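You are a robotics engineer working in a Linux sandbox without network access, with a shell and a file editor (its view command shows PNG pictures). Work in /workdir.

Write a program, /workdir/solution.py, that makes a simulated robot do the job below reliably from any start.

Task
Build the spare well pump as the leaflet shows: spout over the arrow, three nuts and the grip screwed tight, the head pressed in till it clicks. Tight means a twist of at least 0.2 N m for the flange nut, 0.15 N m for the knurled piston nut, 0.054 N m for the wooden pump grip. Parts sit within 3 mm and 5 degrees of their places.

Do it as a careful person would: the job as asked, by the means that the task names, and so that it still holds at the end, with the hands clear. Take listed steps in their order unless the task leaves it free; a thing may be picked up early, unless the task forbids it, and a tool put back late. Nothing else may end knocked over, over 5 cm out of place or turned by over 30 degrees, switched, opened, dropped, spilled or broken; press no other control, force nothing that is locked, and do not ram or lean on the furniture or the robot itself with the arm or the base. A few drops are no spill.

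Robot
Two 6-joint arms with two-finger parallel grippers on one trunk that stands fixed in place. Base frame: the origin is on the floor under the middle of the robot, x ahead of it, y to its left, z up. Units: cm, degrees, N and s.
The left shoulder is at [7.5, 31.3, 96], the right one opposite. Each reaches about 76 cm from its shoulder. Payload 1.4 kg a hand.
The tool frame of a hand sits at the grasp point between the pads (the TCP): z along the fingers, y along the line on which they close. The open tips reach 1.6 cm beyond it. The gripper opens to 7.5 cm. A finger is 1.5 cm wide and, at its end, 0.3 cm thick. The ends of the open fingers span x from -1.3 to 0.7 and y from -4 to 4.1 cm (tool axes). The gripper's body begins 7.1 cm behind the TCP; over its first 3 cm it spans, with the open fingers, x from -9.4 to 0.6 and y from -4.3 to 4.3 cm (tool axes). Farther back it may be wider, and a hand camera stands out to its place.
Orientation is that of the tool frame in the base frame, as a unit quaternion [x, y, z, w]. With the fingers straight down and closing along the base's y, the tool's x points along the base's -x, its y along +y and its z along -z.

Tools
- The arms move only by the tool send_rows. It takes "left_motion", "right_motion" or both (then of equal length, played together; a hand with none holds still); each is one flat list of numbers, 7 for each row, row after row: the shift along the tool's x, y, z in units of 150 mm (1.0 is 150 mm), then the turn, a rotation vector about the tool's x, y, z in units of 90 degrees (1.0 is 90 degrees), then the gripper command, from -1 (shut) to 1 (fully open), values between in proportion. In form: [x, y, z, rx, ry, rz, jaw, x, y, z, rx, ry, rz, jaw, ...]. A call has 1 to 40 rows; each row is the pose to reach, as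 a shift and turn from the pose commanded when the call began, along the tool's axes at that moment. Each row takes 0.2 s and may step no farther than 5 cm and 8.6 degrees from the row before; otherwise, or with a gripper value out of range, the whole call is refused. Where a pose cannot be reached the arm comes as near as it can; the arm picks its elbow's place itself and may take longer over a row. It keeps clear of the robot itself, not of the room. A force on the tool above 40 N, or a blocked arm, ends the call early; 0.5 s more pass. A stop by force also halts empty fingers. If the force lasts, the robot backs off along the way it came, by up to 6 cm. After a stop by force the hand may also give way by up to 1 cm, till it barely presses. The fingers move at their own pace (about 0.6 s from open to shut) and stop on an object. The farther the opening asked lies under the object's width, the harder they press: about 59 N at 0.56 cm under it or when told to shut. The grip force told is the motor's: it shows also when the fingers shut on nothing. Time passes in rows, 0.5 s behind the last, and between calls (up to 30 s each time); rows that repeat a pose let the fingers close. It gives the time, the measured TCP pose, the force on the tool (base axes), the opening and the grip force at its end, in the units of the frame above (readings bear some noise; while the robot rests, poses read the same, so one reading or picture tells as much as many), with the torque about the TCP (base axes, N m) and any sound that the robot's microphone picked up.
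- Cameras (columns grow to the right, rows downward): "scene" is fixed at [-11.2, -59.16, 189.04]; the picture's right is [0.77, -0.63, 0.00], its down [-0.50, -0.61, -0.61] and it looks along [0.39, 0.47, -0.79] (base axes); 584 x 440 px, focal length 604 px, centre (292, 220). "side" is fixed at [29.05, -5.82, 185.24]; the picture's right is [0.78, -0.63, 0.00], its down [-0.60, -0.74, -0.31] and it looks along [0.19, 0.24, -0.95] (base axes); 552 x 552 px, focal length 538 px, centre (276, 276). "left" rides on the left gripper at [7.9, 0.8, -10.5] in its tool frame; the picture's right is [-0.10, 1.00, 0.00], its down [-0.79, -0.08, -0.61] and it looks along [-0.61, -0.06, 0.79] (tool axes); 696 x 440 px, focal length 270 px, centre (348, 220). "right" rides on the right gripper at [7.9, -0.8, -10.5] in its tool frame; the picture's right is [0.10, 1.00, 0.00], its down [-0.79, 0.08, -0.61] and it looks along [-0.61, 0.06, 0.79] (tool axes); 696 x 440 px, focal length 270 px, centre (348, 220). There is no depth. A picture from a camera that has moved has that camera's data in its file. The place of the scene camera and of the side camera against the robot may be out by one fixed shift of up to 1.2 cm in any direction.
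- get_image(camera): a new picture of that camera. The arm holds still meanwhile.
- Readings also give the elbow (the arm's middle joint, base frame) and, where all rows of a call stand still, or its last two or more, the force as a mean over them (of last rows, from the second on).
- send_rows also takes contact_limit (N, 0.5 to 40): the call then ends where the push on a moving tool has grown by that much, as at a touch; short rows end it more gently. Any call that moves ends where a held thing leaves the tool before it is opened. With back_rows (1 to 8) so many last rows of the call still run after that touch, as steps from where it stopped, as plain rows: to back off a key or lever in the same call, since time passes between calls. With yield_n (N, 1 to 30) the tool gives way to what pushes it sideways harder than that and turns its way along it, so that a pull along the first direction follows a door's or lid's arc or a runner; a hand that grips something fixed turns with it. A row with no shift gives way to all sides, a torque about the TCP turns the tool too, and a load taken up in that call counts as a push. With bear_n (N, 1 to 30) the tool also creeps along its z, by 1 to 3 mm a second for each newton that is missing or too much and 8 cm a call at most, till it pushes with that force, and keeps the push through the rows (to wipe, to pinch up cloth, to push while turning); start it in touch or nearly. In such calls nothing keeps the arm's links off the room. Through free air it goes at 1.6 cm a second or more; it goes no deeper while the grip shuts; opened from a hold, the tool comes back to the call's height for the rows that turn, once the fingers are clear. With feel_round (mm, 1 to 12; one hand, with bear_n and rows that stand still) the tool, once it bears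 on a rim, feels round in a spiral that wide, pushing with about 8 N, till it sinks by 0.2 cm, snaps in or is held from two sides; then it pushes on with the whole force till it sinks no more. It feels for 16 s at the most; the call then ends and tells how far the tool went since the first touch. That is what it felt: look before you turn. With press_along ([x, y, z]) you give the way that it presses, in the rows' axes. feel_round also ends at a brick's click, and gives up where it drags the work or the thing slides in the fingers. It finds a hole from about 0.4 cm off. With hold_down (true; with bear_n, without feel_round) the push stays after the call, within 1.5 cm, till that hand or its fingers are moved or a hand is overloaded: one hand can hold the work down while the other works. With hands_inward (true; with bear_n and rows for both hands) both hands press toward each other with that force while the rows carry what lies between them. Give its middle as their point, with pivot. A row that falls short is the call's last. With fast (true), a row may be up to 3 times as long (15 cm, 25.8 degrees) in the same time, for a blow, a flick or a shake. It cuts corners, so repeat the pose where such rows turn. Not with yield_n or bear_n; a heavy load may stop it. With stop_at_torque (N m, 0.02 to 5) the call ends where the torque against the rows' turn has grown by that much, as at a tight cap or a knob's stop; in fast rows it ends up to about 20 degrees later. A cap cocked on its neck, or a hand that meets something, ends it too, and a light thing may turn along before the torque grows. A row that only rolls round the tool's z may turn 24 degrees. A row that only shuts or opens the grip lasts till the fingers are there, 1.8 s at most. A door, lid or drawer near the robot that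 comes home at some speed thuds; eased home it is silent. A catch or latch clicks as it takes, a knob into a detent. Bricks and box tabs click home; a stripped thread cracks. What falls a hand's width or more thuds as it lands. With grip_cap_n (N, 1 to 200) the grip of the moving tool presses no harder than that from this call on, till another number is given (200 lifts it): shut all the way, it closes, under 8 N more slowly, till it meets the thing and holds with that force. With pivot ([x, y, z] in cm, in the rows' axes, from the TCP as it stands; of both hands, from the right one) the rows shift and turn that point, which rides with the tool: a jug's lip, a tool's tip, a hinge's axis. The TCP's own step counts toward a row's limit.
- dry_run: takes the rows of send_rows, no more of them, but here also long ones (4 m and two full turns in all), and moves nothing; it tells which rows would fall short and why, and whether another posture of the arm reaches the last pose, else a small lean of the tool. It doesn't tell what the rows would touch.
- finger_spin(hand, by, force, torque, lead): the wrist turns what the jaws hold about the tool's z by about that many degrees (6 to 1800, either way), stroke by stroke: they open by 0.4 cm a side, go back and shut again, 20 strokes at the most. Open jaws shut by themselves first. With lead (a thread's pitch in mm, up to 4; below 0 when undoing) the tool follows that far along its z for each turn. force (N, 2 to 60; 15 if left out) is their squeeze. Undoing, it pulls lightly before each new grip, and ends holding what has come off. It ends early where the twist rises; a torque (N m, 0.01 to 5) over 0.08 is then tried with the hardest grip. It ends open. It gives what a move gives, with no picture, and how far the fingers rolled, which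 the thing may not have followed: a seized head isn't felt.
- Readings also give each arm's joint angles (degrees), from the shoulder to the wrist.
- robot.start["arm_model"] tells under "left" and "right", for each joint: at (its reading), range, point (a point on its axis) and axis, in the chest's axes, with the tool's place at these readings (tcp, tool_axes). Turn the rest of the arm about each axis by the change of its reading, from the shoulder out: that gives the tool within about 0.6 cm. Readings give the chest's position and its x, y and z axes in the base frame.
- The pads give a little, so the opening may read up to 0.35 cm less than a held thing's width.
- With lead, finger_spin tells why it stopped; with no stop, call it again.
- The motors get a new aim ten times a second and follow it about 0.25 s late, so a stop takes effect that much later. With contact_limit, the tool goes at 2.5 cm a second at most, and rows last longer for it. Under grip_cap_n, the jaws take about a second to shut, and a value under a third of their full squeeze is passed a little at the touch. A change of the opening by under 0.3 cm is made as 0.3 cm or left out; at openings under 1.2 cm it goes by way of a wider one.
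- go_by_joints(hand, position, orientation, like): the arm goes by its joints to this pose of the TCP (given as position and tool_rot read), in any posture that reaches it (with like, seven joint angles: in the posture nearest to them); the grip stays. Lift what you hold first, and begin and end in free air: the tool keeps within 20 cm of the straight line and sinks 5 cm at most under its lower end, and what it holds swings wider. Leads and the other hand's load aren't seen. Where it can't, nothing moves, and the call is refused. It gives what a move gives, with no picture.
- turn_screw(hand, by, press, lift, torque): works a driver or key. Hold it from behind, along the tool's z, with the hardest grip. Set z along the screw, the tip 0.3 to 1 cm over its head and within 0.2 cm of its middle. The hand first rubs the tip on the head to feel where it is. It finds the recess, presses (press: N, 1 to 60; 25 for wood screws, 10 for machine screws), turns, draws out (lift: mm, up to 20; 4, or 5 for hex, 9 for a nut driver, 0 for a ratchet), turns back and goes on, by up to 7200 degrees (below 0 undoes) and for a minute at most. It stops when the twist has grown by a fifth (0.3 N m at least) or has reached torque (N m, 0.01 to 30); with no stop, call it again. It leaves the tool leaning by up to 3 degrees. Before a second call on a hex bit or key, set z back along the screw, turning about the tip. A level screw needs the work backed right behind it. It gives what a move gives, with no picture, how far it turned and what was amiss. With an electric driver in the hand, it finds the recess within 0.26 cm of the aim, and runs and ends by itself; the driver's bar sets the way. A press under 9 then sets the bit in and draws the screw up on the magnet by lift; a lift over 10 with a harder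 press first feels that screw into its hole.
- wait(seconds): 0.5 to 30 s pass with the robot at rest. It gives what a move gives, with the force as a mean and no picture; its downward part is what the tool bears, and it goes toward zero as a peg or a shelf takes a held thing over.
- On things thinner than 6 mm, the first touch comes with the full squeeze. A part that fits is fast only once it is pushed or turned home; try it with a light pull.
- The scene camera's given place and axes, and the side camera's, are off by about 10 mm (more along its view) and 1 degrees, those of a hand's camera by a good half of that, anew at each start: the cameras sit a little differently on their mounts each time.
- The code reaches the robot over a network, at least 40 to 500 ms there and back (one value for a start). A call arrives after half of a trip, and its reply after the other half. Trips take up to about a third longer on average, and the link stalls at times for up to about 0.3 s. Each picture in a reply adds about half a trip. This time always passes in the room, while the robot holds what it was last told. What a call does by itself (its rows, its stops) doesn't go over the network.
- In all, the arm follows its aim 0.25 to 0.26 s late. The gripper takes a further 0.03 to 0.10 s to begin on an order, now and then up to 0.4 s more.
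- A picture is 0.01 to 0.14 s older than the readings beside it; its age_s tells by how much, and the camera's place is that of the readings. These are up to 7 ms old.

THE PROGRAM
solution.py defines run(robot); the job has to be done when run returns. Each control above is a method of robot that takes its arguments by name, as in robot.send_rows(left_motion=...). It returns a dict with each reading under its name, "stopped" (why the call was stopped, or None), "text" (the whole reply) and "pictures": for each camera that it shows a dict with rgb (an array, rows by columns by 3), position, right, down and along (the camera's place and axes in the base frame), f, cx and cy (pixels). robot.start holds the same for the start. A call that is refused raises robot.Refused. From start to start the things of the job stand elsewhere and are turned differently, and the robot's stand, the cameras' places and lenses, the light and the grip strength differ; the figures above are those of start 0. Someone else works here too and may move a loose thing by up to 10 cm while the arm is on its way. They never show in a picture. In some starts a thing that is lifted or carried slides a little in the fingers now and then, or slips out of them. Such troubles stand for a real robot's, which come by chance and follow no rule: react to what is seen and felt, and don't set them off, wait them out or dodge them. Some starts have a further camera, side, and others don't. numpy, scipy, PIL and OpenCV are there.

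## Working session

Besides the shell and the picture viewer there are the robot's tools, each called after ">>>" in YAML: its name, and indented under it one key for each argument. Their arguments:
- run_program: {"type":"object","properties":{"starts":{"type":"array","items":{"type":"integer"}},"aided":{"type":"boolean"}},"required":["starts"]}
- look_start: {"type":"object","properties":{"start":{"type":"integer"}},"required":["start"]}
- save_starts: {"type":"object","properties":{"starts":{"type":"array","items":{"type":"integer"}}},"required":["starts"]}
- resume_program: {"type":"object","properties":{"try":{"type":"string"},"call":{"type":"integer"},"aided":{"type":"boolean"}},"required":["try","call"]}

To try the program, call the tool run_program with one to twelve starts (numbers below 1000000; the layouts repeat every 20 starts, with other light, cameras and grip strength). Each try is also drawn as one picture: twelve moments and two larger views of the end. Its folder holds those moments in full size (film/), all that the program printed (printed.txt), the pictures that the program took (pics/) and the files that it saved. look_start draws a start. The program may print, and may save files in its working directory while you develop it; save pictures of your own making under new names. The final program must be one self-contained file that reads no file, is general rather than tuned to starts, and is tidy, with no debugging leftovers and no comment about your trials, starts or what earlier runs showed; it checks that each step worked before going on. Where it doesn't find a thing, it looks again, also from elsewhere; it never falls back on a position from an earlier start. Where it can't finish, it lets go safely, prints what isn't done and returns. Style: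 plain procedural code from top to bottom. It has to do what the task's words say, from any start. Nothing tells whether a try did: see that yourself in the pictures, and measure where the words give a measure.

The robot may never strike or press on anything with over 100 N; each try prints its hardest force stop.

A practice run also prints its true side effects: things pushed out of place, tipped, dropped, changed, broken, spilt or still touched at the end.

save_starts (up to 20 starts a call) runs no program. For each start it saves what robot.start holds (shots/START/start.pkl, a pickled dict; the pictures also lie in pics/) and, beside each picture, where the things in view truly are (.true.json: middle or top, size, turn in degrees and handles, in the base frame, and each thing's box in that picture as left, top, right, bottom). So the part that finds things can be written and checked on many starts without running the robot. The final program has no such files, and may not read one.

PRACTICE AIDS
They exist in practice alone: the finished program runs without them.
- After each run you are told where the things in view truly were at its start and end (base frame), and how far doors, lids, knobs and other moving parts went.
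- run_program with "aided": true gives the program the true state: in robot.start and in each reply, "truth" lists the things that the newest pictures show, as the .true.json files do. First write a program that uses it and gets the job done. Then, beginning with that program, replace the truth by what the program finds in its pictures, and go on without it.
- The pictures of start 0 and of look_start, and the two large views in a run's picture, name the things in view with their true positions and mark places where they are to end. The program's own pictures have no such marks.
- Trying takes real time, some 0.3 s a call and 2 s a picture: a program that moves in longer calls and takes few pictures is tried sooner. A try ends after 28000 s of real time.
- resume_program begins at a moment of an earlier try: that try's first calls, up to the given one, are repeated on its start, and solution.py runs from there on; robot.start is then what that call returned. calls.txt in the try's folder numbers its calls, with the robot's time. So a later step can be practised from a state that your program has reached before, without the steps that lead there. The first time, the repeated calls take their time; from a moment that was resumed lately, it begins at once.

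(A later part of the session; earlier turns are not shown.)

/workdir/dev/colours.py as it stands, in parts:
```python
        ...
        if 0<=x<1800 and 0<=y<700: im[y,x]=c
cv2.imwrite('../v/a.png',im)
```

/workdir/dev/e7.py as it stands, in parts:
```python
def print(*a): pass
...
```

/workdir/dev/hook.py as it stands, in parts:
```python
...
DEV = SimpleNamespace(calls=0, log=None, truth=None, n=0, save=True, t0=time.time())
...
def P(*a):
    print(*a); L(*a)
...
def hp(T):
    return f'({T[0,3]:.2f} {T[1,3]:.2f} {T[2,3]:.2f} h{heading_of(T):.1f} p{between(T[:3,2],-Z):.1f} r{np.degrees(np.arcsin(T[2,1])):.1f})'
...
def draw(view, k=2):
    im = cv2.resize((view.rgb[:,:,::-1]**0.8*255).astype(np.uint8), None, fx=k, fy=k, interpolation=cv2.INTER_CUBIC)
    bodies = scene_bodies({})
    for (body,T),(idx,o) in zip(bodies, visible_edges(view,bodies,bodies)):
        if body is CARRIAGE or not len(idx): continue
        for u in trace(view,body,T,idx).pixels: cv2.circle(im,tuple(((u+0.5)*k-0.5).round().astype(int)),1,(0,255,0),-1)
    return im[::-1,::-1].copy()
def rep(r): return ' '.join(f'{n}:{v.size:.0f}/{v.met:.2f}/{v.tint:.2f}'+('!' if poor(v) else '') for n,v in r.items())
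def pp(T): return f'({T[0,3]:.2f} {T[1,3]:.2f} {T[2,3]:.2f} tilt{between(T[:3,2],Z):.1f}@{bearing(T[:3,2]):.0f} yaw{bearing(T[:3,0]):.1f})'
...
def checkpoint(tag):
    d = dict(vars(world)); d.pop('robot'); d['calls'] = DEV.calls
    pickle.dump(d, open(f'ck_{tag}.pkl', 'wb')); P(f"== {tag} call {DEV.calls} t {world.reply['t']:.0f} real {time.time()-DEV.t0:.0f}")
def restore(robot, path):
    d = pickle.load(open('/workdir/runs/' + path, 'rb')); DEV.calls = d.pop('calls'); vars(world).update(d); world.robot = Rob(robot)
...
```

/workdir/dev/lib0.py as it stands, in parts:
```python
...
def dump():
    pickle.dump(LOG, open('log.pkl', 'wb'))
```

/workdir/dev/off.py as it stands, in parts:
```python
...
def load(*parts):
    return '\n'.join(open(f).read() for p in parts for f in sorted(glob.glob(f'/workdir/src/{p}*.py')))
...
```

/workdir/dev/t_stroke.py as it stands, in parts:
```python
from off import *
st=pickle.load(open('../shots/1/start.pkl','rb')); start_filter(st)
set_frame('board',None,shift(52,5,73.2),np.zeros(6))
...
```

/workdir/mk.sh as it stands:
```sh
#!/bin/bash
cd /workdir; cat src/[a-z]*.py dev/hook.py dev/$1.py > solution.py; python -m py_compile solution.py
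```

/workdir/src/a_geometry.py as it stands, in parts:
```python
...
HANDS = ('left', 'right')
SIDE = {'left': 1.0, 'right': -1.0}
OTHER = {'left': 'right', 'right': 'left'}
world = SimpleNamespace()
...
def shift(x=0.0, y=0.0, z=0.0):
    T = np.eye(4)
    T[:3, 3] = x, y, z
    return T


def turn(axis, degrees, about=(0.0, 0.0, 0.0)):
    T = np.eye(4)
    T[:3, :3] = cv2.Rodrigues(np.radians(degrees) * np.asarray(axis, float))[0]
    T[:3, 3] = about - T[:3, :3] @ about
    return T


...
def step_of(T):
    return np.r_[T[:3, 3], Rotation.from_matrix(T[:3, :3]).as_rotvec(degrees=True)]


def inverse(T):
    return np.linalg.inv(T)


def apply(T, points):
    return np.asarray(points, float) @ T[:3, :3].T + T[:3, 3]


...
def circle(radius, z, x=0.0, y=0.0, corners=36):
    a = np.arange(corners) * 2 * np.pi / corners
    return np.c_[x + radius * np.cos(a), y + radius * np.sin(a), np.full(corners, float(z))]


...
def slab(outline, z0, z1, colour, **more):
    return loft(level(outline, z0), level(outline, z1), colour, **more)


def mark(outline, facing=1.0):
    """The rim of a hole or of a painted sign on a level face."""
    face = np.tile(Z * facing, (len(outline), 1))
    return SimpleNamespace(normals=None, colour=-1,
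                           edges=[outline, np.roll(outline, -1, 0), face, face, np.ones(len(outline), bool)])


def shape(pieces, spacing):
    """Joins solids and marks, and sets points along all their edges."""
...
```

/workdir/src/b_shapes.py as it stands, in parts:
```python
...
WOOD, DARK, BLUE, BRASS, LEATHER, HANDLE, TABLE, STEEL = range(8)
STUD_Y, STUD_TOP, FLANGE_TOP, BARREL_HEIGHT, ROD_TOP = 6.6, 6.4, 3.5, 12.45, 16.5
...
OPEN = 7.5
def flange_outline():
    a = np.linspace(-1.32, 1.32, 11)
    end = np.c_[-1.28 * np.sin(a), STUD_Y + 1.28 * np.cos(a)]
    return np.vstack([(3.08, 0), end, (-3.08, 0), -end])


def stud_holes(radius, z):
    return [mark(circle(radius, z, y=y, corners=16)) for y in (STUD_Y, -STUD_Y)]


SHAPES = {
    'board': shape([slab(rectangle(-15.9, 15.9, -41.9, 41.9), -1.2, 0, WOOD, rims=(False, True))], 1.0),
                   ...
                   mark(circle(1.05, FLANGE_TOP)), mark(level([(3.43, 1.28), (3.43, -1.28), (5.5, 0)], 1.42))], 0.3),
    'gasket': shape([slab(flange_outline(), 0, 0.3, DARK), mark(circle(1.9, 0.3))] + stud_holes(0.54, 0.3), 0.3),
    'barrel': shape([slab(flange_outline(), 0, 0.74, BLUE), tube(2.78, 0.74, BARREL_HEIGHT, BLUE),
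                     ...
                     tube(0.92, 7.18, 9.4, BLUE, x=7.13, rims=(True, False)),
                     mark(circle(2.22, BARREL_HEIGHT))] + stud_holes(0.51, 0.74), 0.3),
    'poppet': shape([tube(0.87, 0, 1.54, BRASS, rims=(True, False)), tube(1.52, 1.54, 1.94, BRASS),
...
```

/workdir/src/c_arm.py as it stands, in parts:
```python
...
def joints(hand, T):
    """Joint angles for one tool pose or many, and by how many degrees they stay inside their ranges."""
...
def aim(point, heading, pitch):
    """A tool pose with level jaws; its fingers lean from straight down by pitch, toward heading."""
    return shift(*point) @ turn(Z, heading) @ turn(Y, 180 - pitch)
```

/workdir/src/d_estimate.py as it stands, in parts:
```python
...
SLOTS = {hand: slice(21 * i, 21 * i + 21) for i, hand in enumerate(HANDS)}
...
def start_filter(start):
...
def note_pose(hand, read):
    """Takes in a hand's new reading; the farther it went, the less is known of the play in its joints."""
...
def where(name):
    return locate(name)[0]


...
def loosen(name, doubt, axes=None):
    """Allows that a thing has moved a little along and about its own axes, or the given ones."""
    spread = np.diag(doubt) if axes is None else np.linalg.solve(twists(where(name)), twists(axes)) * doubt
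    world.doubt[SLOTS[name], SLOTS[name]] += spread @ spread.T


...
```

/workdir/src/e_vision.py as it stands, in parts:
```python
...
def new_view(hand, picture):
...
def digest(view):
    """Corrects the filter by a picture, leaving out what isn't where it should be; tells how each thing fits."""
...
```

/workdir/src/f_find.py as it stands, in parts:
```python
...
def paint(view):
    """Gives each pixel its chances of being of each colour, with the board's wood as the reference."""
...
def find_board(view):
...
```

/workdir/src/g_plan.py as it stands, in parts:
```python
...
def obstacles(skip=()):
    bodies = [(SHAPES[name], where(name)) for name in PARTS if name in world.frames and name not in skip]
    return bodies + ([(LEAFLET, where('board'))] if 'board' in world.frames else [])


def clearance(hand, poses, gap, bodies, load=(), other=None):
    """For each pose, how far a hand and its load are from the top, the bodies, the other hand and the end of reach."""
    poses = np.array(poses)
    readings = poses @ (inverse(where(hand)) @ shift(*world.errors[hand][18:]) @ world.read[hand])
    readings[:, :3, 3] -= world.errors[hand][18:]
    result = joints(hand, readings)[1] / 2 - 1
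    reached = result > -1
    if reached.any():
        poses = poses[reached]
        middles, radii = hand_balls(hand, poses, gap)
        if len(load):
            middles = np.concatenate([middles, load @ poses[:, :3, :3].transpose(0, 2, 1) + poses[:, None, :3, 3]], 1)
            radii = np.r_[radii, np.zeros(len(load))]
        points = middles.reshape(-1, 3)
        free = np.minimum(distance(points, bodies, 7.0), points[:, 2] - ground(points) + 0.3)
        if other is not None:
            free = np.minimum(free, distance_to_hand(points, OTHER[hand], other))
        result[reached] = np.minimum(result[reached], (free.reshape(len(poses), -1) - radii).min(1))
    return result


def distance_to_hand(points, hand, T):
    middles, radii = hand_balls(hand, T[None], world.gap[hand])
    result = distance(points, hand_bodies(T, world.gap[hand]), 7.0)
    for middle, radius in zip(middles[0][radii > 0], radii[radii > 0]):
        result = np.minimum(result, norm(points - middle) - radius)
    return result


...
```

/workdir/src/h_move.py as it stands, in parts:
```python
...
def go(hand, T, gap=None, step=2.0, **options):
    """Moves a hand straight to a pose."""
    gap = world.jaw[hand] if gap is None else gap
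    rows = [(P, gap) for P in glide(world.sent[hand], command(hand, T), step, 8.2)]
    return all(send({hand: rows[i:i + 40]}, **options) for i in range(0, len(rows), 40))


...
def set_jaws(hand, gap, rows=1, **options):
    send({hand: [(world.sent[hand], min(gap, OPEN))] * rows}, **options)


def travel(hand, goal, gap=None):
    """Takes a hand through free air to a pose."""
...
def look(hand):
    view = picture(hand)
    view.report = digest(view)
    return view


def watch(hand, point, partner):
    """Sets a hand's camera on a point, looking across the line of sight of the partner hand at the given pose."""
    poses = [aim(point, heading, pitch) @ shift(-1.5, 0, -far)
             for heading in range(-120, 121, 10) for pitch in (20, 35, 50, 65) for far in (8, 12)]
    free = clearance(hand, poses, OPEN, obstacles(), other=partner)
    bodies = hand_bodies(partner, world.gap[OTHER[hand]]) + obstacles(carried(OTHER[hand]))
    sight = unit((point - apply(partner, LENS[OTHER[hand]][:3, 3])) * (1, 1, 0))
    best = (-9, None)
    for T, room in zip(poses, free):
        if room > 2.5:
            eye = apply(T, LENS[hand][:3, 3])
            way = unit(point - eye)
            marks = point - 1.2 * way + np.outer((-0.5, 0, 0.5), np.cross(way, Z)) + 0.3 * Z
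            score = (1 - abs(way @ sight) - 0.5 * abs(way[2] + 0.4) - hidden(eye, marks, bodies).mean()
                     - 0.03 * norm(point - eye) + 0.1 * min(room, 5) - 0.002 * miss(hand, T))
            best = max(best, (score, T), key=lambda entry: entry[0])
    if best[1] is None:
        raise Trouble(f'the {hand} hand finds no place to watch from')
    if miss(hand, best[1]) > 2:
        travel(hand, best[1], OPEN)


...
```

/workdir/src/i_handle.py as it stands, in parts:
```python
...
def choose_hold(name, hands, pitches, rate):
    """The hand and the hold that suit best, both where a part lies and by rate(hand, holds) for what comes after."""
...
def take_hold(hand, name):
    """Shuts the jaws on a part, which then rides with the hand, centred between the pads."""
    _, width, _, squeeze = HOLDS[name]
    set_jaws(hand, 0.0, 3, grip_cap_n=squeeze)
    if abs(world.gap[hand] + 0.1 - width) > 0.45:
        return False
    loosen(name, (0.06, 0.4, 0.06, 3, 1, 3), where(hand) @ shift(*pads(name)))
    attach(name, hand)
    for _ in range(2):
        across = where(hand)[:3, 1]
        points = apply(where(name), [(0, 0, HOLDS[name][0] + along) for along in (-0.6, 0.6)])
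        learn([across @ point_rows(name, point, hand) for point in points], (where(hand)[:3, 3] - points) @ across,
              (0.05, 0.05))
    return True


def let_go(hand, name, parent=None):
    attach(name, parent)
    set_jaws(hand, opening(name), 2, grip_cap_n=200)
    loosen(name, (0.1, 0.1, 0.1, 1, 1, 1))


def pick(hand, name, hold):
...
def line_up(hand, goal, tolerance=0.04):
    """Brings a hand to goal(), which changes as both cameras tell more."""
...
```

View /workdir/v/a.png

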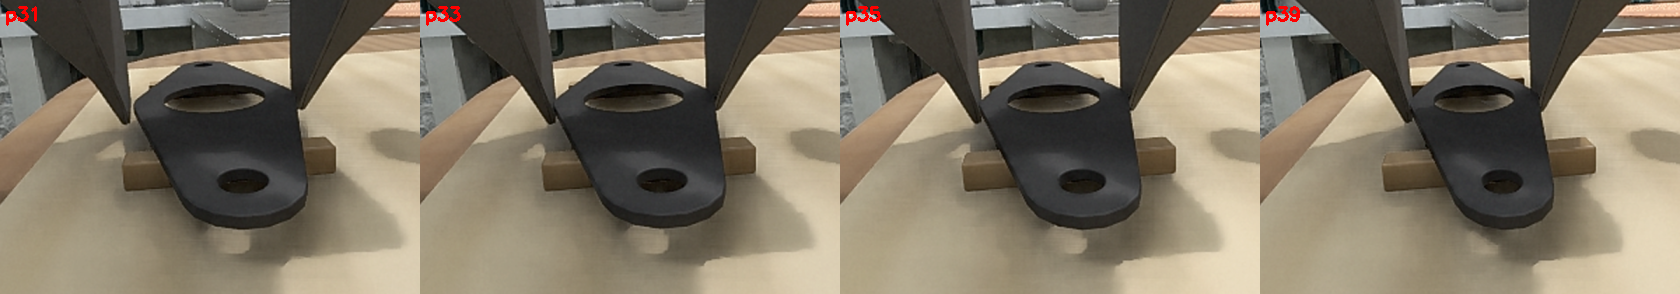

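```bash
cd /workdir; python - <<'E'
s=open('src/b_shapes.py').read()
s=s.replace('''SHAPES = {''','''def gasket_shape(squash):
    """The rubber gasket, narrowed to some share of its width as it is between the fingers."""
    scale = (squash, 1, 1)
    holes = [circle(1.9, 0.3)] + [circle(0.54, 0.3, y=y, corners=16) for y in (STUD_Y, -STUD_Y)]
    return shape([slab(flange_outline() * scale[:2], 0, 0.3, DARK)] + [mark(hole * scale) for hole in holes], 0.3)


SHAPES = {''')
s=s.replace("""shape([slab(flange_outline(), 0, 0.3, DARK), mark(circle(1.9, 0.3))] + stud_holes(0.54, 0.3), 0.3),""","gasket_shape(1.0),")
s=s.replace('''def stud_holes(radius, z):
    return [mark(circle(radius, z, y=y, corners=16)) for y in (STUD_Y, -STUD_Y)]


''','')
s=s.replace("""mark(circle(2.22, BARREL_HEIGHT))] + stud_holes(0.51, 0.74), 0.3),""","""mark(circle(2.22, BARREL_HEIGHT)), mark(circle(0.51, 0.74, y=STUD_Y, corners=16)),
                     mark(circle(0.51, 0.74, y=-STUD_Y, corners=16))], 0.3),""")
open('src/b_shapes.py','w').write(s)
s=open('src/i_handle.py').read()
s=s.replace('''    set_jaws(hand, 0.0, 3, grip_cap_n=squeeze)
    if abs(world.gap[hand] + 0.1 - width) > 0.45:
        return False
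''','''    if name == 'gasket':
        set_jaws(hand, width - 0.6, 3)
        SHAPES[name] = gasket_shape(world.gap[hand] / width)
    else:
        set_jaws(hand, 0.0, 3, grip_cap_n=squeeze)
    if abs(world.gap[hand] + 0.2 - width) > 0.6 or world.reply[hand + '_grip_force'] < 1:
        return False
''')
s=s.replace('''    loosen(name, (0.1, 0.1, 0.1, 1, 1, 1))
''','''    SHAPES['gasket'] = gasket_shape(1.0)
    loosen(name, (0.1, 0.1, 0.1, 1, 1, 1))
''')
open('src/i_handle.py','w').write(s)
E
cat > dev/x1.py <<'E'
def rel(n): P(n, pp(inverse(where('foot')) @ where(n)))
def run(robot):
    restore(robot,'012_start1/ck_survey.pkl')
    foot = lambda z: where('foot') @ shift(z=z)
    def rate(hand, holds):
        return np.max([clearance(hand, [foot(7) @ turn(Z, a) @ h for h in holds], OPEN, obstacles(['gasket'])) for a in (0, 180)], 0)
    hand, hold = choose_hold('gasket', HANDS, (30, 20, 40), rate)
    P(hand, hp(where('gasket') @ hold))
    pick(hand, 'gasket', hold)
    a = max((0, 180), key=lambda a: joints(hand, foot(7) @ turn(Z, a) @ hold)[1])
    goal = lambda z: foot(z) @ turn(Z, a) @ inverse(world.frames['gasket'].T)
    travel(hand, goal(8))
    watch(OTHER[hand], apply(foot(6.4), (0, 6.6 * SIDE[hand], 0)), where(hand))
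    line_up(hand, lambda: goal(6.8))
    checkpoint('over')
    go(hand, goal(5.6), step=0.4)
    look(hand); look(OTHER[hand])
    go(hand, goal(3.6), step=0.4)
    look(hand); look(OTHER[hand])
    let_go(hand, 'gasket', 'foot')
    go(hand, where(hand) @ shift(z=-4))
    look(hand); look(OTHER[hand])
    rel('gasket')
    checkpoint('gasket')
E
./mk.sh x1
```

```text
(no output)
```

>>> resume_program:
  try: "012_start1"
  call: 20

```text
start 1: the program crashed; ended at 46 s after 15 calls; force stops 0; side effects: spare pump gasket is still touched; picture: runs/013_start1/film.png
truly, at the start (base frame, cm): pump foot middle [53.6, 2.0, 76.4], turned -90.0 degrees; rubber gasket middle [37.0, 31.0, 74.1], turned -90.0 degrees; brass poppet middle [46.6, 19.7, 74.8], turned -60.0 degrees; pump barrel middle [50.4, 31.0, 79.4], turned -90.0 degrees; pump piston middle [43.6, -35.5, 81.4], turned 82.0 degrees; leather seal middle [61.3, -24.3, 73.9], turned -168.0 degrees; flange nut middle [43.6, 12.4, 74.0], turned -70.0 degrees; flange nut middle [36.2, 2.9, 74.0], turned 74.0 degrees; knurled piston nut middle [41.3, -11.0, 74.5], turned 5.0 degrees; pump head middle [51.0, -32.0, 74.6], turned -90.0 degrees; wooden pump grip middle [38.0, -30.0, 75.1], turned -90.0 degrees; pump board middle [47.0, 2.0, 73.2], turned -90.0 degrees
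truly, at the end (base frame, cm): pump foot middle [53.6, 2.0, 76.4], turned -90.0 degrees; rubber gasket middle [53.3, 2.1, 81.7], turned 90.0 degrees; brass poppet middle [46.6, 19.7, 74.8], turned -60.0 degrees; pump barrel middle [50.4, 31.0, 79.4], turned -90.0 degrees; pump piston middle [43.6, -35.5, 81.4], turned 82.0 degrees; leather seal middle [61.3, -24.3, 73.9], turned -168.0 degrees; flange nut middle [43.6, 12.4, 74.0], turned -70.0 degrees; flange nut middle [36.2, 2.9, 74.0], turned 74.0 degrees; knurled piston nut middle [41.3, -11.0, 74.5], turned 5.0 degrees; pump head middle [51.0, -32.0, 74.6], turned -90.0 degrees; wooden pump grip middle [38.0, -30.0, 75.1], turned -90.0 degrees; pump board middle [47.0, 2.0, 73.2], turned -90.0 degrees; pump leaflet middle [73.8, 4.5, 85.3], turned -89.0 degrees
left (38.05 30.78 75.14 h90.0 p39.8 r-0.1)
Traceback (most recent call last):
  File "solution.py", line 1222, in run
    watch(OTHER[hand], apply(foot(6.4), (0, 6.6 * SIDE[hand], 0)), where(hand))
    ~~~~~^^^^^^^^^^^^^^^^^^^^^^^^^^^^^^^^^^^^^^^^^^^^^^^^^^^^^^^^^^^^^^^^^^^^^^
  File "solution.py", line 999, in watch
    raise Trouble(f'the {hand} hand finds no place to watch from')
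<run_path>.Trouble: the right hand finds no place to watch from
```

```bash
cd /workdir; d=$(ls -d runs/* | tail -1); cat $d/log.txt | sed 's/ F\[.*\] g/ g/' | cut -c1-250 | tail -n +9
```

```text
#28 t34 l n1 (38.06 30.84 75.13 h90.0 p39.7 r0.1) lag[-0.05  0.06 -0.02] [-0.1  0.3  0.1] g7.5/0.0   
#29 t35 l n1 (38.24 30.71 75.19 h89.9 p40.0 r-0.2) lag[ 0.05 -0.05  0.01] [0.1 0.1 0. ] g7.5/0.0   
#30 t37 l n3 (38.26 30.75 75.21 h90.0 p39.9 r-0.3) lag[ 0.07 -0.01  0.02] [ 0.  -0.   0.2] g5.56/3.0   
#31 t38 l n2 (38.25 30.72 78.16 h90.0 p40.1 r-0.5) lag[-0.07  0.03 -0.07] [0.  0.1 0.1] g5.55/2.4   
#32 look l dT[-0.05  0.14 -0.01  0.1  -0.04 -0.17] board:413/1.00/1.00 barrel:1138/0.89/0.86 gasket:806/0.95/0.96 left:244/0.93/0.89 gasket d[-0.14 -0.19  0.03] (38.12 31.25 76.98 tilt0.8@157 yaw0.0)
#33 t41 l n6 (32.19 30.73 83.12 h45.3 p40.3 r-0.2) lag[ 0.    0.11 -0.05] [ 0.2 -0.   0.2] g5.55/1.8   
#34 t45 l n17 (49.87 5.81 88.20 h-89.7 p40.3 r-0.5) lag[ 0.02  0.3  -0.04] [0.1 0.2 0.2] g5.55/2.1   
#35 t46 l n2 (54.30 3.03 82.75 h-89.8 p40.4 r-0.2) lag[-0.01  0.03  0.35] [-0.  -0.   0.1] g5.55/2.3   
```

```bash
cd /workdir; python - <<'E'
s=open('src/h_move.py').read()
s=s.replace("for pitch in (20, 35, 50, 65) for far in (8, 12)]","for pitch in (35, 50, 65, 80) for far in (7, 11, 15, 20)]")
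open('src/h_move.py','w').write(s)
s=open('dev/x1.py').read()
s=s.replace("apply(foot(6.4), (0, 6.6 * SIDE[hand], 0))","apply(foot(6.4), (0, 6.6 * SIDE[hand], 0))")
open('dev/x1.py','w').write(s)
E
cat > dev/t_w.py <<'E'
from off import *
vars(world).update(pickle.load(open('../runs/012_start1/ck_survey.pkl','rb')))
F=where('foot'); print(F[:3,3])
partner=aim((54.3,3.03,82.75),-90,40)
for point in (apply(F,(0,6.6,6.4)),apply(F,(0,0,6.4))):
  print(point)
  for pitch in (35,50,65,80):
    for far in (7,11,15,20):
        P=[aim(point,h,pitch)@shift(-1.5,0,-far) for h in range(-30,121,10)]
        print(pitch,far,clearance('right',P,OPEN,obstacles(),other=partner).round(0))
E
cd dev; python t_w.py | head -17
```

```text
[54.21  2.46 73.17]
[54.25 -4.13 79.57]
35 7 [ -3.  -3.  -2.  -1.  -1.  -1.  -1.  -0.   1.   1.   2.   2.   2.   0.  -6. -12.]
35 11 [ -2.  -1.  -1.  -1.  -0.   0.   1.   2.   2.   2.   2.   2.   2.  -3.  -9. -16.]
35 15 [ -2.  -1.  -1.  -0.   1.   1.   2.   2.   2.   2.   2.   2.   2.  -6. -13. -20.]
35 20 [ -4.   0.   1.   2.   2.   2.   2.   2.   2.   2.   2.   2.  -6. -10. -19. -27.]
50 7 [ -3.  -2.  -2.  -2.  -1.  -0.   1.   2.   2.   2.   2.   2.   2.   2.  -7. -16.]
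50 11 [ -2.  -2.  -0.   0.   1.   2.   2.   2.   2.   2.   2.   2.   2.   0. -11. -21.]
50 15 [ -1.   1.   2.   2.   2.   2.   2.   2.   2.   2.   2.   2.   2.  -7. -15. -26.]
50 20 [  0.   2.   2.   2.   2.   2.   2.   2.   2.   2.   2.   2.   2. -11. -21. -33.]
65 7 [ -2.  -1.  -0.   1.   1.   2.   2.   2.   2.   2.   2.   2.   2.   2. -12. -23.]
65 11 [ -0.   1.   2.   2.   2.   2.   2.   2.   2.   2.   2.   2.   2.  -4. -16. -28.]
65 15 [  1.   2.   2.   2.   2.   2.   2.   2.   2.   2.   2.   2.   2. -11. -21. -33.]
65 20 [ -0.   2.   2.   2.   2.   1.   0.   2.   2.   2.  -1.   2.   1. -15. -27. -40.]
80 7 [ -1.  -1.   1.   1.   1.   1.   1.   1.   1.   1.   1.   1.   1. -10. -21. -32.]
80 11 [  1.   2.   2.   2.   2.   0.  -1.   0.   1.   2.   2.   0.   1. -17. -24. -37.]
80 15 [  2.   2.   2.   2.   2.  -3.  -4.  -2.  -1.  -0.  -1.  -0.  -1. -21. -29. -42.]
```

```bash
cd /workdir; sed -i 's/bodies, 7.0)/bodies, 8.5)/; s/world.gap\[hand\]), 7.0)/world.gap[hand]), 8.5)/' src/g_plan.py; sed -i 's/if room > 2.5:/if room > 2:/' src/h_move.py; ./mk.sh x1
```

```text
(no output)
```

>>> resume_program:
  try: "012_start1"
  call: 20

```text
start 1: the program ran to its end; ended at 67 s after 42 calls; force stops 0; side effects: none; picture: runs/014_start1/film.png
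truly, at the start (base frame, cm): pump foot middle [53.6, 2.0, 76.4], turned -90.0 degrees; rubber gasket middle [37.0, 31.0, 74.1], turned -90.0 degrees; brass poppet middle [46.6, 19.7, 74.8], turned -60.0 degrees; pump barrel middle [50.4, 31.0, 79.4], turned -90.0 degrees; pump piston middle [43.6, -35.5, 81.4], turned 82.0 degrees; leather seal middle [61.3, -24.3, 73.9], turned -168.0 degrees; flange nut middle [43.6, 12.4, 74.0], turned -70.0 degrees; flange nut middle [36.2, 2.9, 74.0], turned 74.0 degrees; knurled piston nut middle [41.3, -11.0, 74.5], turned 5.0 degrees; pump head middle [51.0, -32.0, 74.6], turned -90.0 degrees; wooden pump grip middle [38.0, -30.0, 75.1], turned -90.0 degrees; pump board middle [47.0, 2.0, 73.2], turned -90.0 degrees
truly, at the end (base frame, cm): pump foot middle [53.6, 2.0, 76.4], turned -90.0 degrees; rubber gasket middle [53.0, 1.9, 76.9], turned 90.0 degrees; brass poppet middle [46.6, 19.7, 74.8], turned -60.0 degrees; pump barrel middle [50.4, 31.0, 79.4], turned -90.0 degrees; pump piston middle [43.6, -35.5, 81.4], turned 82.0 degrees; leather seal middle [61.3, -24.3, 73.9], turned -168.0 degrees; flange nut middle [43.6, 12.4, 74.0], turned -70.0 degrees; flange nut middle [36.2, 2.9, 74.0], turned 74.0 degrees; knurled piston nut middle [41.3, -11.0, 74.5], turned 5.0 degrees; pump head middle [51.0, -32.0, 74.6], turned -90.0 degrees; wooden pump grip middle [38.0, -30.0, 75.1], turned -90.0 degrees; pump board middle [47.0, 2.0, 73.2], turned -90.0 degrees; pump leaflet middle [73.8, 4.5, 85.3], turned -89.0 degrees
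left (38.05 30.78 75.14 h90.0 p39.8 r-0.1)
== over call 52 t 58 real 42
gasket (0.09 0.13 4.14 tilt0.3@-125 yaw0.1)
== gasket call 62 t 66 real 61
```

```bash
cd /workdir; d=$(ls -d runs/* | tail -1); cat $d/log.txt | sed 's/ F\[.*\] g/ g/' | cut -c1-250 | tail -n +17
```

```text
#36 t49 l n1 (54.32 2.98 81.18 h-90.6 p40.5 r-0.3) lag[ 0.02 -0.04  0.15] [-0.  -0.2  0. ] g5.55/2.1   
#37 t50 l n1 (54.38 3.10 81.11 h-90.6 p40.4 r-0.3) lag[0.09 0.01 0.15] [ 0.1 -0.3 -0.1] g5.55/1.8   
#38 t50 l n1 (54.32 3.11 80.94 h-90.5 p40.5 r-0.5) lag[ 0.11  0.06 -0.03] [ 0.1 -0.1 -0.2] g5.55/2.0   
#39 look r dT[ 0.11 -0.03  0.11  0.05  0.01 -0.07] right:224/0.61/0.87 board:424/0.06/0.01! head:57/0.11/0.00! foot:1589/0.30/0.80! barrel:20/0.31/0.00! gasket:394/0.15/0.85! seal:108/0.18/0.01! gasket d[-0.  0.  0.] (54.31 2.54 79.80 tilt0.4@8 yaw17
#40 look l dT[ 0.29 -0.05  0.04  0.44  0.39 -0.23] board:443/1.00/0.99 foot:1366/0.75/0.99 grip:15/0.92/0.33 gasket:795/0.97/0.99 piston:192/0.85/0.54 nut1:343/0.98/0.80 knurl:140/0.99/0.92 seal:21/0.88/0.79 left:241/0.96/0.95 head:23/0.96/0.61 gaske
#41 t52 l n1 (54.17 3.06 80.78 h-90.1 p40.4 r-0.9) lag[-0.01  0.03 -0.22] [0.3 0.1 0.1] g5.55/2.7   
#42 t53 l n1 (54.28 3.05 81.07 h-90.4 p40.6 r-0.5) lag[-0.    0.03 -0.29] [0.3 0.1 0. ] g5.55/2.2   
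#43 t54 l n1 (54.34 3.05 81.24 h-90.4 p40.6 r-0.5) lag[ 0.06  0.04 -0.2 ] [ 0.2  0.2 -0.1] g5.55/1.4   
#44 t54 l n1 (54.20 3.10 81.13 h-90.5 p40.5 r-0.6) lag[-0.01  0.1  -0.21] [ 0.3  0.3 -0.2] g5.55/2.0   
#45 look r dT[ 0.11 -0.03  0.11  0.05  0.   -0.05] right:224/0.63/0.87 board:424/0.11/0.01! head:57/0.17/0.00! foot:1625/0.29/0.80! barrel:20/0.31/0.00! gasket:385/0.35/0.92! seal:108/0.28/0.01! gasket d[-0.  0.  0.] (54.19 2.54 79.99 tilt0.5@1 yaw17
#46 look l dT[ 0.   -0.03  0.06 -0.19 -0.06  0.03] board:430/1.00/0.99 foot:1387/0.75/0.98 grip:27/0.94/0.67 gasket:796/0.97/0.99 nut1:355/0.97/0.79 knurl:142/0.97/0.90 seal:25/0.90/0.75 left:241/1.00/0.94 piston:192/0.91/0.28! gasket d[-0.03 -0.03 -
#47 t56 l n1 (54.30 3.09 81.22 h-90.3 p40.6 r-0.3) lag[ 0.1   0.09 -0.14] [ 0.2  0.  -0.1] g5.55/2.2   
#48 t57 l n1 (54.28 3.00 81.26 h-90.4 p40.7 r-0.2) lag[ 0.12  0.05 -0.04] [ 0.1 -0.3 -0.2] g5.55/1.4   
#49 t58 l n1 (54.24 2.96 81.27 h-90.0 p40.6 r-0.8) lag[ 0.11 -0.02  0.08] [0.2 0.  0.2] g5.55/2.1   
#50 t58 l n1 (54.32 3.09 81.03 h-90.3 p40.5 r-0.8) lag[ 0.16  0.04 -0.04] [0.3 0.3 0.2] g5.55/2.5   
#51 look r dT[ 0.11 -0.03  0.1   0.05 -0.   -0.04] right:224/0.66/0.87 board:425/0.13/0.02! head:55/0.10/0.00! foot:1631/0.31/0.78! barrel:20/0.31/0.00! gasket:381/0.42/0.93! seal:108/0.29/0.01! gasket d[-0.  0.  0.] (54.31 2.53 79.89 tilt0.6@-2 yaw-
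#52 look l dT[-0.14 -0.04 -0.02 -0.05 -0.    0.04] board:448/1.00/0.99 foot:1357/0.78/0.99 grip:31/0.91/0.78 gasket:796/0.97/0.99 nut1:356/0.97/0.80 knurl:142/0.95/0.86 seal:24/0.81/0.68 left:241/0.96/0.95 piston:192/0.88/0.14! gasket d[-0.04 -0.09  
== over call 52 t 58 real 42
#53 t60 l n4 (54.25 2.98 80.21 h-90.4 p40.9 r-0.7) lag[ 0.11 -0.06  0.32] [-0.1  0.2  0.1] g5.63/6.9   
#54 look l dT[-0.1   0.01 -0.01 -0.13 -0.09  0.06] board:396/1.00/0.99 foot:1503/0.74/0.97 grip:20/0.88/0.59 nut1:327/0.96/0.76 knurl:143/0.98/0.85 seal:18/0.82/0.71 left:244/0.95/0.90 head:23/0.90/0.00! gasket:770/0.45/1.00! piston:193/0.87/0.18! ga
#55 look r dT[ 0.11 -0.03  0.1   0.04 -0.01 -0.03] right:224/0.64/0.87 board:424/0.08/0.01! head:60/0.11/0.00! foot:1631/0.28/0.77! barrel:20/0.31/0.00! gasket:477/0.34/0.85! seal:108/0.35/0.01! gasket d[ 0. -0. -0.] (54.26 2.35 79.15 tilt0.6@49 yaw1
#56 t63 l n6 (54.12 3.00 78.41 h-90.3 p40.9 r-0.9) lag[-0.01 -0.04  0.51] [-0.1  0.3  0.2] g5.9/22.3   
#57 look l dT[-0.11  0.02 -0.05 -0.06 -0.01 -0.01] board:406/1.00/0.99 foot:1661/0.65/0.98 piston:184/0.86/0.53 nut1:322/0.96/0.75 knurl:143/0.96/0.84 seal:4/0.91/0.78 left:245/0.95/0.93 head:51/0.22/0.18! gasket:705/0.31/1.00! gasket d[ 0.02 -0.05  
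#58 look r dT[ 0.1  -0.03  0.1   0.04 -0.01 -0.03] right:224/0.64/0.88 board:425/0.13/0.02! head:58/0.03/0.00! foot:1387/0.28/0.75! barrel:20/0.31/0.00! gasket:591/0.32/0.84! seal:108/0.28/0.01! gasket d[ 0. -0.  0.] (54.12 2.38 77.38 tilt0.7@30 yaw-
#59 t65 l n2 (54.32 2.76 78.41 h-90.2 p41.6 r-0.5) lag[ 0.15 -0.32  0.43] [-0.8 -0.   0.3] g7.5/0.0 {'grip_cap_n': 200}  
#60 t66 l n3 (54.29 5.47 81.21 h-90.3 p41.7 r-0.3) lag[ 0.02  0.07 -0.12] [ 0.1 -0.1  0.1] g7.5/0.0   
#61 look l dT[ 0.03 -0.13  0.16  0.22  0.1  -0.22] board:443/1.00/0.97 head:78/0.92/0.85 foot:1284/0.83/0.99 grip:10/1.00/1.00 piston:182/0.83/0.52 nut1:292/0.96/0.79 nut2:70/1.00/0.80 knurl:122/0.97/0.92 left:264/0.97/0.86 gasket:710/0.39/0.93! seal
#62 look r dT[ 0.11 -0.03  0.09  0.01 -0.02 -0.01] barrel:25/0.38/0.00! right:224/0.66/0.87 board:426/0.23/0.01! head:51/0.06/0.00! foot:1333/0.23/0.76! gasket:739/0.35/0.81! seal:108/0.05/0.01!
gasket (0.09 0.13 4.14 tilt0.3@-125 yaw0.1)
== gasket call 62 t 66 real 61
```

```bash
cd /workdir; python dev/mont.py - 51 52 54 57 -s 0.6
```

```text
(no output)
```

View /workdir/v/a.png

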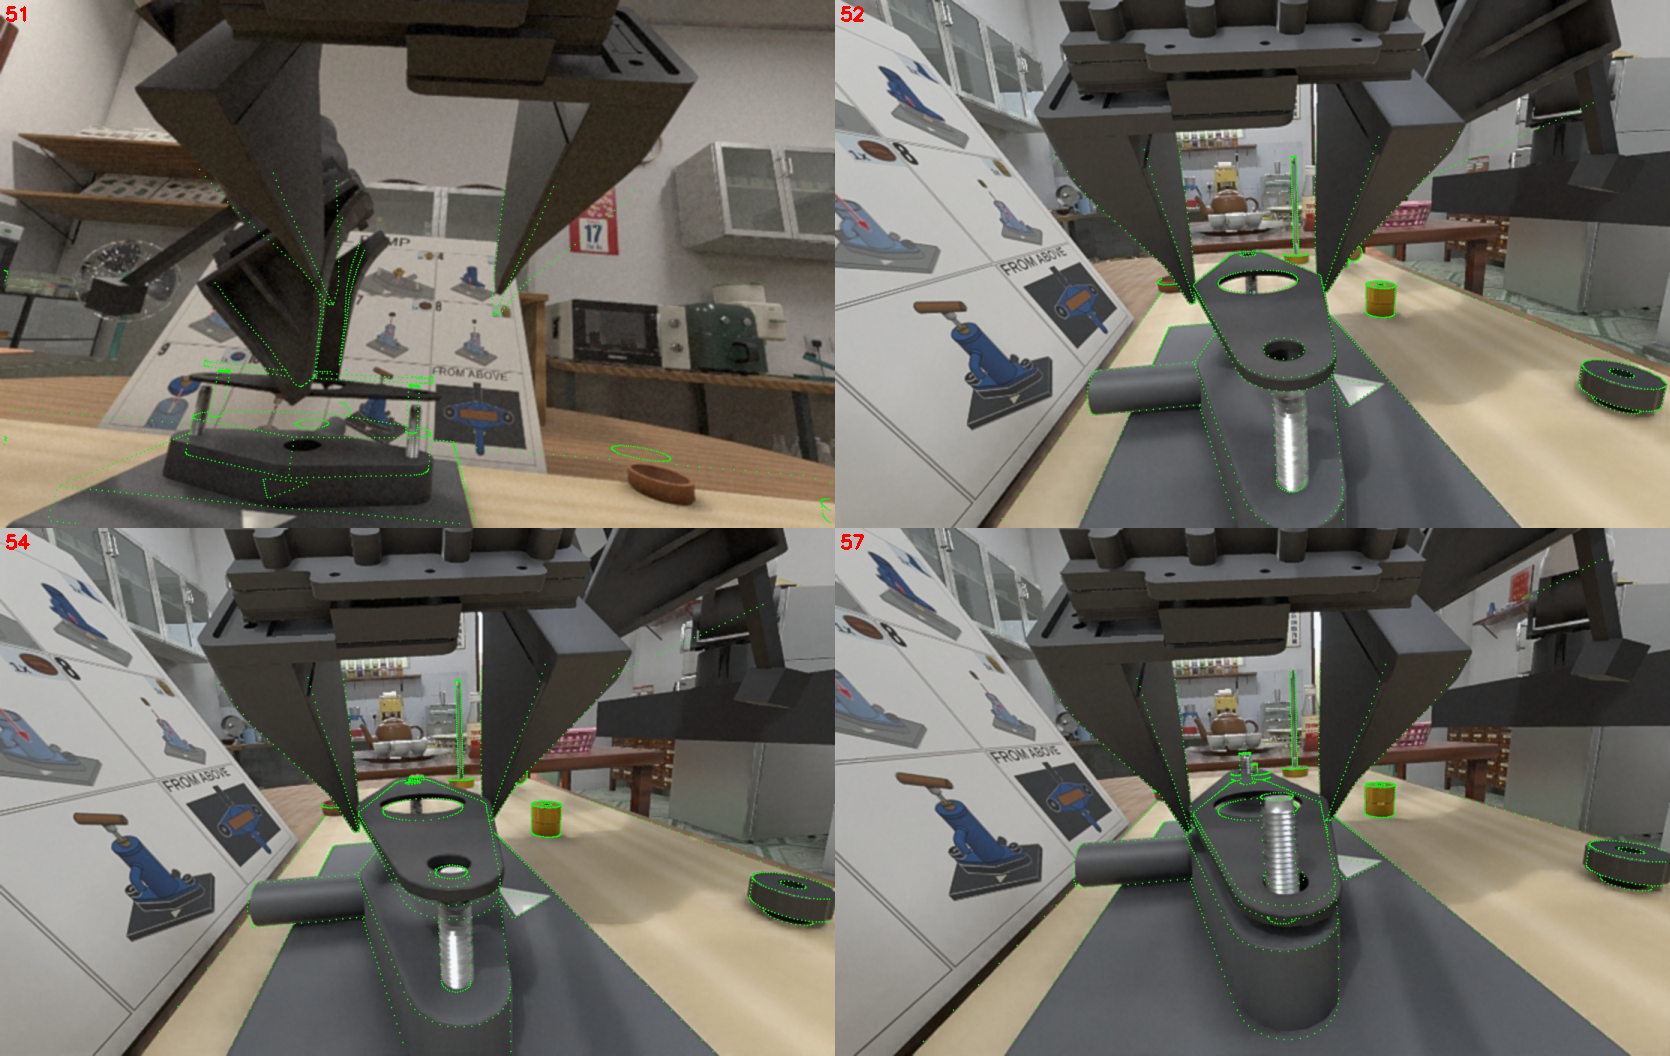

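```bash
cd /workdir; grep -E "^#3[3-5]" runs/014_start1/log.txt | cut -c1-200; cd dev; python - <<'E'
from off import *
vars(world).update(pickle.load(open('../runs/012_start1/ck_survey.pkl','rb')))
sd=np.sqrt(np.diag(world.doubt))
for h in HANDS:
    print(h,world.errors[h]); print('   sd',sd[SLOTS[h]]); print('   lens',step_of(inverse(world.mount[h])@world.frames[h+' lens'].T),sd[SLOTS[h+' lens']])
import json
ims=[]
for h in HANDS:
  f=sorted(glob.glob(f'../runs/012_start1/pics/*_{h}.png'))[2]; j=json.load(open(f[:-3]+'json')); j['rgb']=cv2.imread(f)[:,:,::-1]
  print(list(j))
E
```

```text
#33 t44 l n2 (54.41 3.09 82.48 h-90.3 p40.5 r-0.4) lag[0.09 0.03 0.17] [-0.   0.   0.1] F[-1.7, 1.7, 0.8] T[-0.02, 0.04, -0.01] g5.55/2.5   
#34 t47 r n11 (45.06 -3.97 85.50 h0.0 p64.8 r-0.2) lag[ 0.11  0.16 -0.07] [-0.2  0.2  0. ] F[-1.1, -2.8, -0.4] T[0.0, 0.06, 0.04] g7.5/0.0   
#35 t48 l n1 (54.32 3.10 81.22 h-90.2 p40.5 r-0.3) lag[0.01 0.04 0.1 ] [-0.  -0.1  0.2] F[-4.9, 1.7, -0.4] T[-0.01, -0.02, 0.05] g5.55/2.7   
left [ 0.32  0.44 -0.1  -4.32 -1.75 -0.95  0.01  0.   -0.    0.    0.05  0.02  0.    0.01  0.06  0.32  0.42  0.   -0.63  0.8   0.66]
   sd [0.23 0.21 0.38 0.35 0.06 0.15 0.04 0.04 0.06 0.12 0.12 0.2  0.   0.02 0.04 0.13 0.15 0.15 0.17 0.2  0.15]
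   lens [ 0.25 -0.16 -0.12 -0.41  0.14  0.03] [0.01 0.01 0.01 0.04 0.03 0.03]
right [-0.01  0.58  1.39 -3.29  0.95  0.19  0.01  0.   -0.01 -0.03  0.04  0.01  0.    0.01  0.1  -0.12  0.24  0.    0.99 -0.16 -0.5 ]
   sd [0.23 0.21 0.42 0.4  0.07 0.16 0.04 0.04 0.06 0.12 0.12 0.2  0.   0.03 0.04 0.13 0.15 0.15 0.16 0.2  0.17]
   lens [ 0.16  0.36 -1.2  -0.01 -1.36  1.08] [0.02 0.01 0.02 0.06 0.07 0.07]
['position', 'right', 'down', 'along', 'f', 'cx', 'cy', 'age_s', 'rgb']
['position', 'right', 'down', 'along', 'f', 'cx', 'cy', 'age_s', 'rgb']
```

```bash
cd /workdir; python - <<'E'
s=open('dev/hook.py').read()
s+='''_picture = picture
def picture(hand):
    d = dict(vars(world)); d.pop('robot'); d['reply'] = {k: v for k, v in d['reply'].items() if k != 'pictures'}
    d.pop('views', None)
    state = pickle.dumps(d)
    v = _picture(hand)
    if DEV.save:
        pic = dict(DEV.pic); pic['rgb'] = cv2.imencode('.png', np.asarray(pic['rgb']), [cv2.IMWRITE_PNG_COMPRESSION, 1])[1]
        pickle.dump((hand, state, pic), open(f's{DEV.calls:04d}.pkl', 'wb'))
    return v
'''
open('dev/hook.py','w').write(s)
s=open('dev/off.py').read()
s+='''def shot(f):
    hand,state,pic=pickle.load(open(f,'rb')); pic['rgb']=cv2.imdecode(pic['rgb'],1); return hand,pickle.loads(state),pic
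'''
open('dev/off.py','w').write(s)
E
cd dev; cat > t_lens.py <<'E'
from off import *
import json
st=pickle.load(open('../shots/1/start.pkl','rb')); start_filter(st)
ims=[]
for h in HANDS:
  for f,g in zip(sorted(glob.glob(f'../runs/012_start1/pics/*_{h}.png'))[1:5],(0,7.5,0,7.5)):
    j=json.load(open(f[:-3]+'json')); j['rgb']=cv2.imread(f)[:,:,::-1]; world.gap[h]=g
    if h=='right': note_pose('left',aim((27,38,101),-10,20))
    v=new_view(h,j); paint(v)
    if 'board' not in world.frames: find_board(v)
    r=digest(v); print(h,rep(r),step_of(inverse(world.mount[h])@world.frames[h+' lens'].T))
    if h=='right': ims.append(draw(v,k=2,gamma=.7)[:600,200:1200])
cv2.imwrite('../v/a.png',cv2.resize(np.vstack([np.hstack(ims[:2]),np.hstack(ims[2:])]),None,fx=.8,fy=.8,interpolation=cv2.INTER_AREA))
E
python t_lens.py
```

```text
left board:1022/0.94/0.91 left:119/0.99/0.99 [ 0.24 -0.14  0.09 -0.22  0.15 -0.12]
left board:792/0.95/0.90 left:261/1.00/0.98 [ 0.25 -0.16 -0.24 -0.46  0.16  0.05]
left board:626/0.91/0.86 left:115/1.00/0.99 [ 0.25 -0.18 -0.24 -0.58  0.14  0.04]
left board:550/0.87/0.71 left:262/1.00/0.96 [ 0.24 -0.16 -0.19 -0.46  0.18 -0.  ]
right board:1062/0.93/0.84 right:195/0.45/0.86 [-0.11  0.28 -0.01  0.22  0.1   0.29]
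right board:750/0.96/0.92 right:224/0.52/0.28 [ 0.11  0.32 -1.25 -0.29 -1.14  1.16]
right board:573/0.95/0.93 right:177/0.15/0.19 [ 0.16  0.28 -1.21 -0.43 -1.37  1.07]
right board:558/0.94/0.87 right:223/0.61/0.86 [ 0.14  0.37 -1.23 -0.04 -1.28  1.  ]
```

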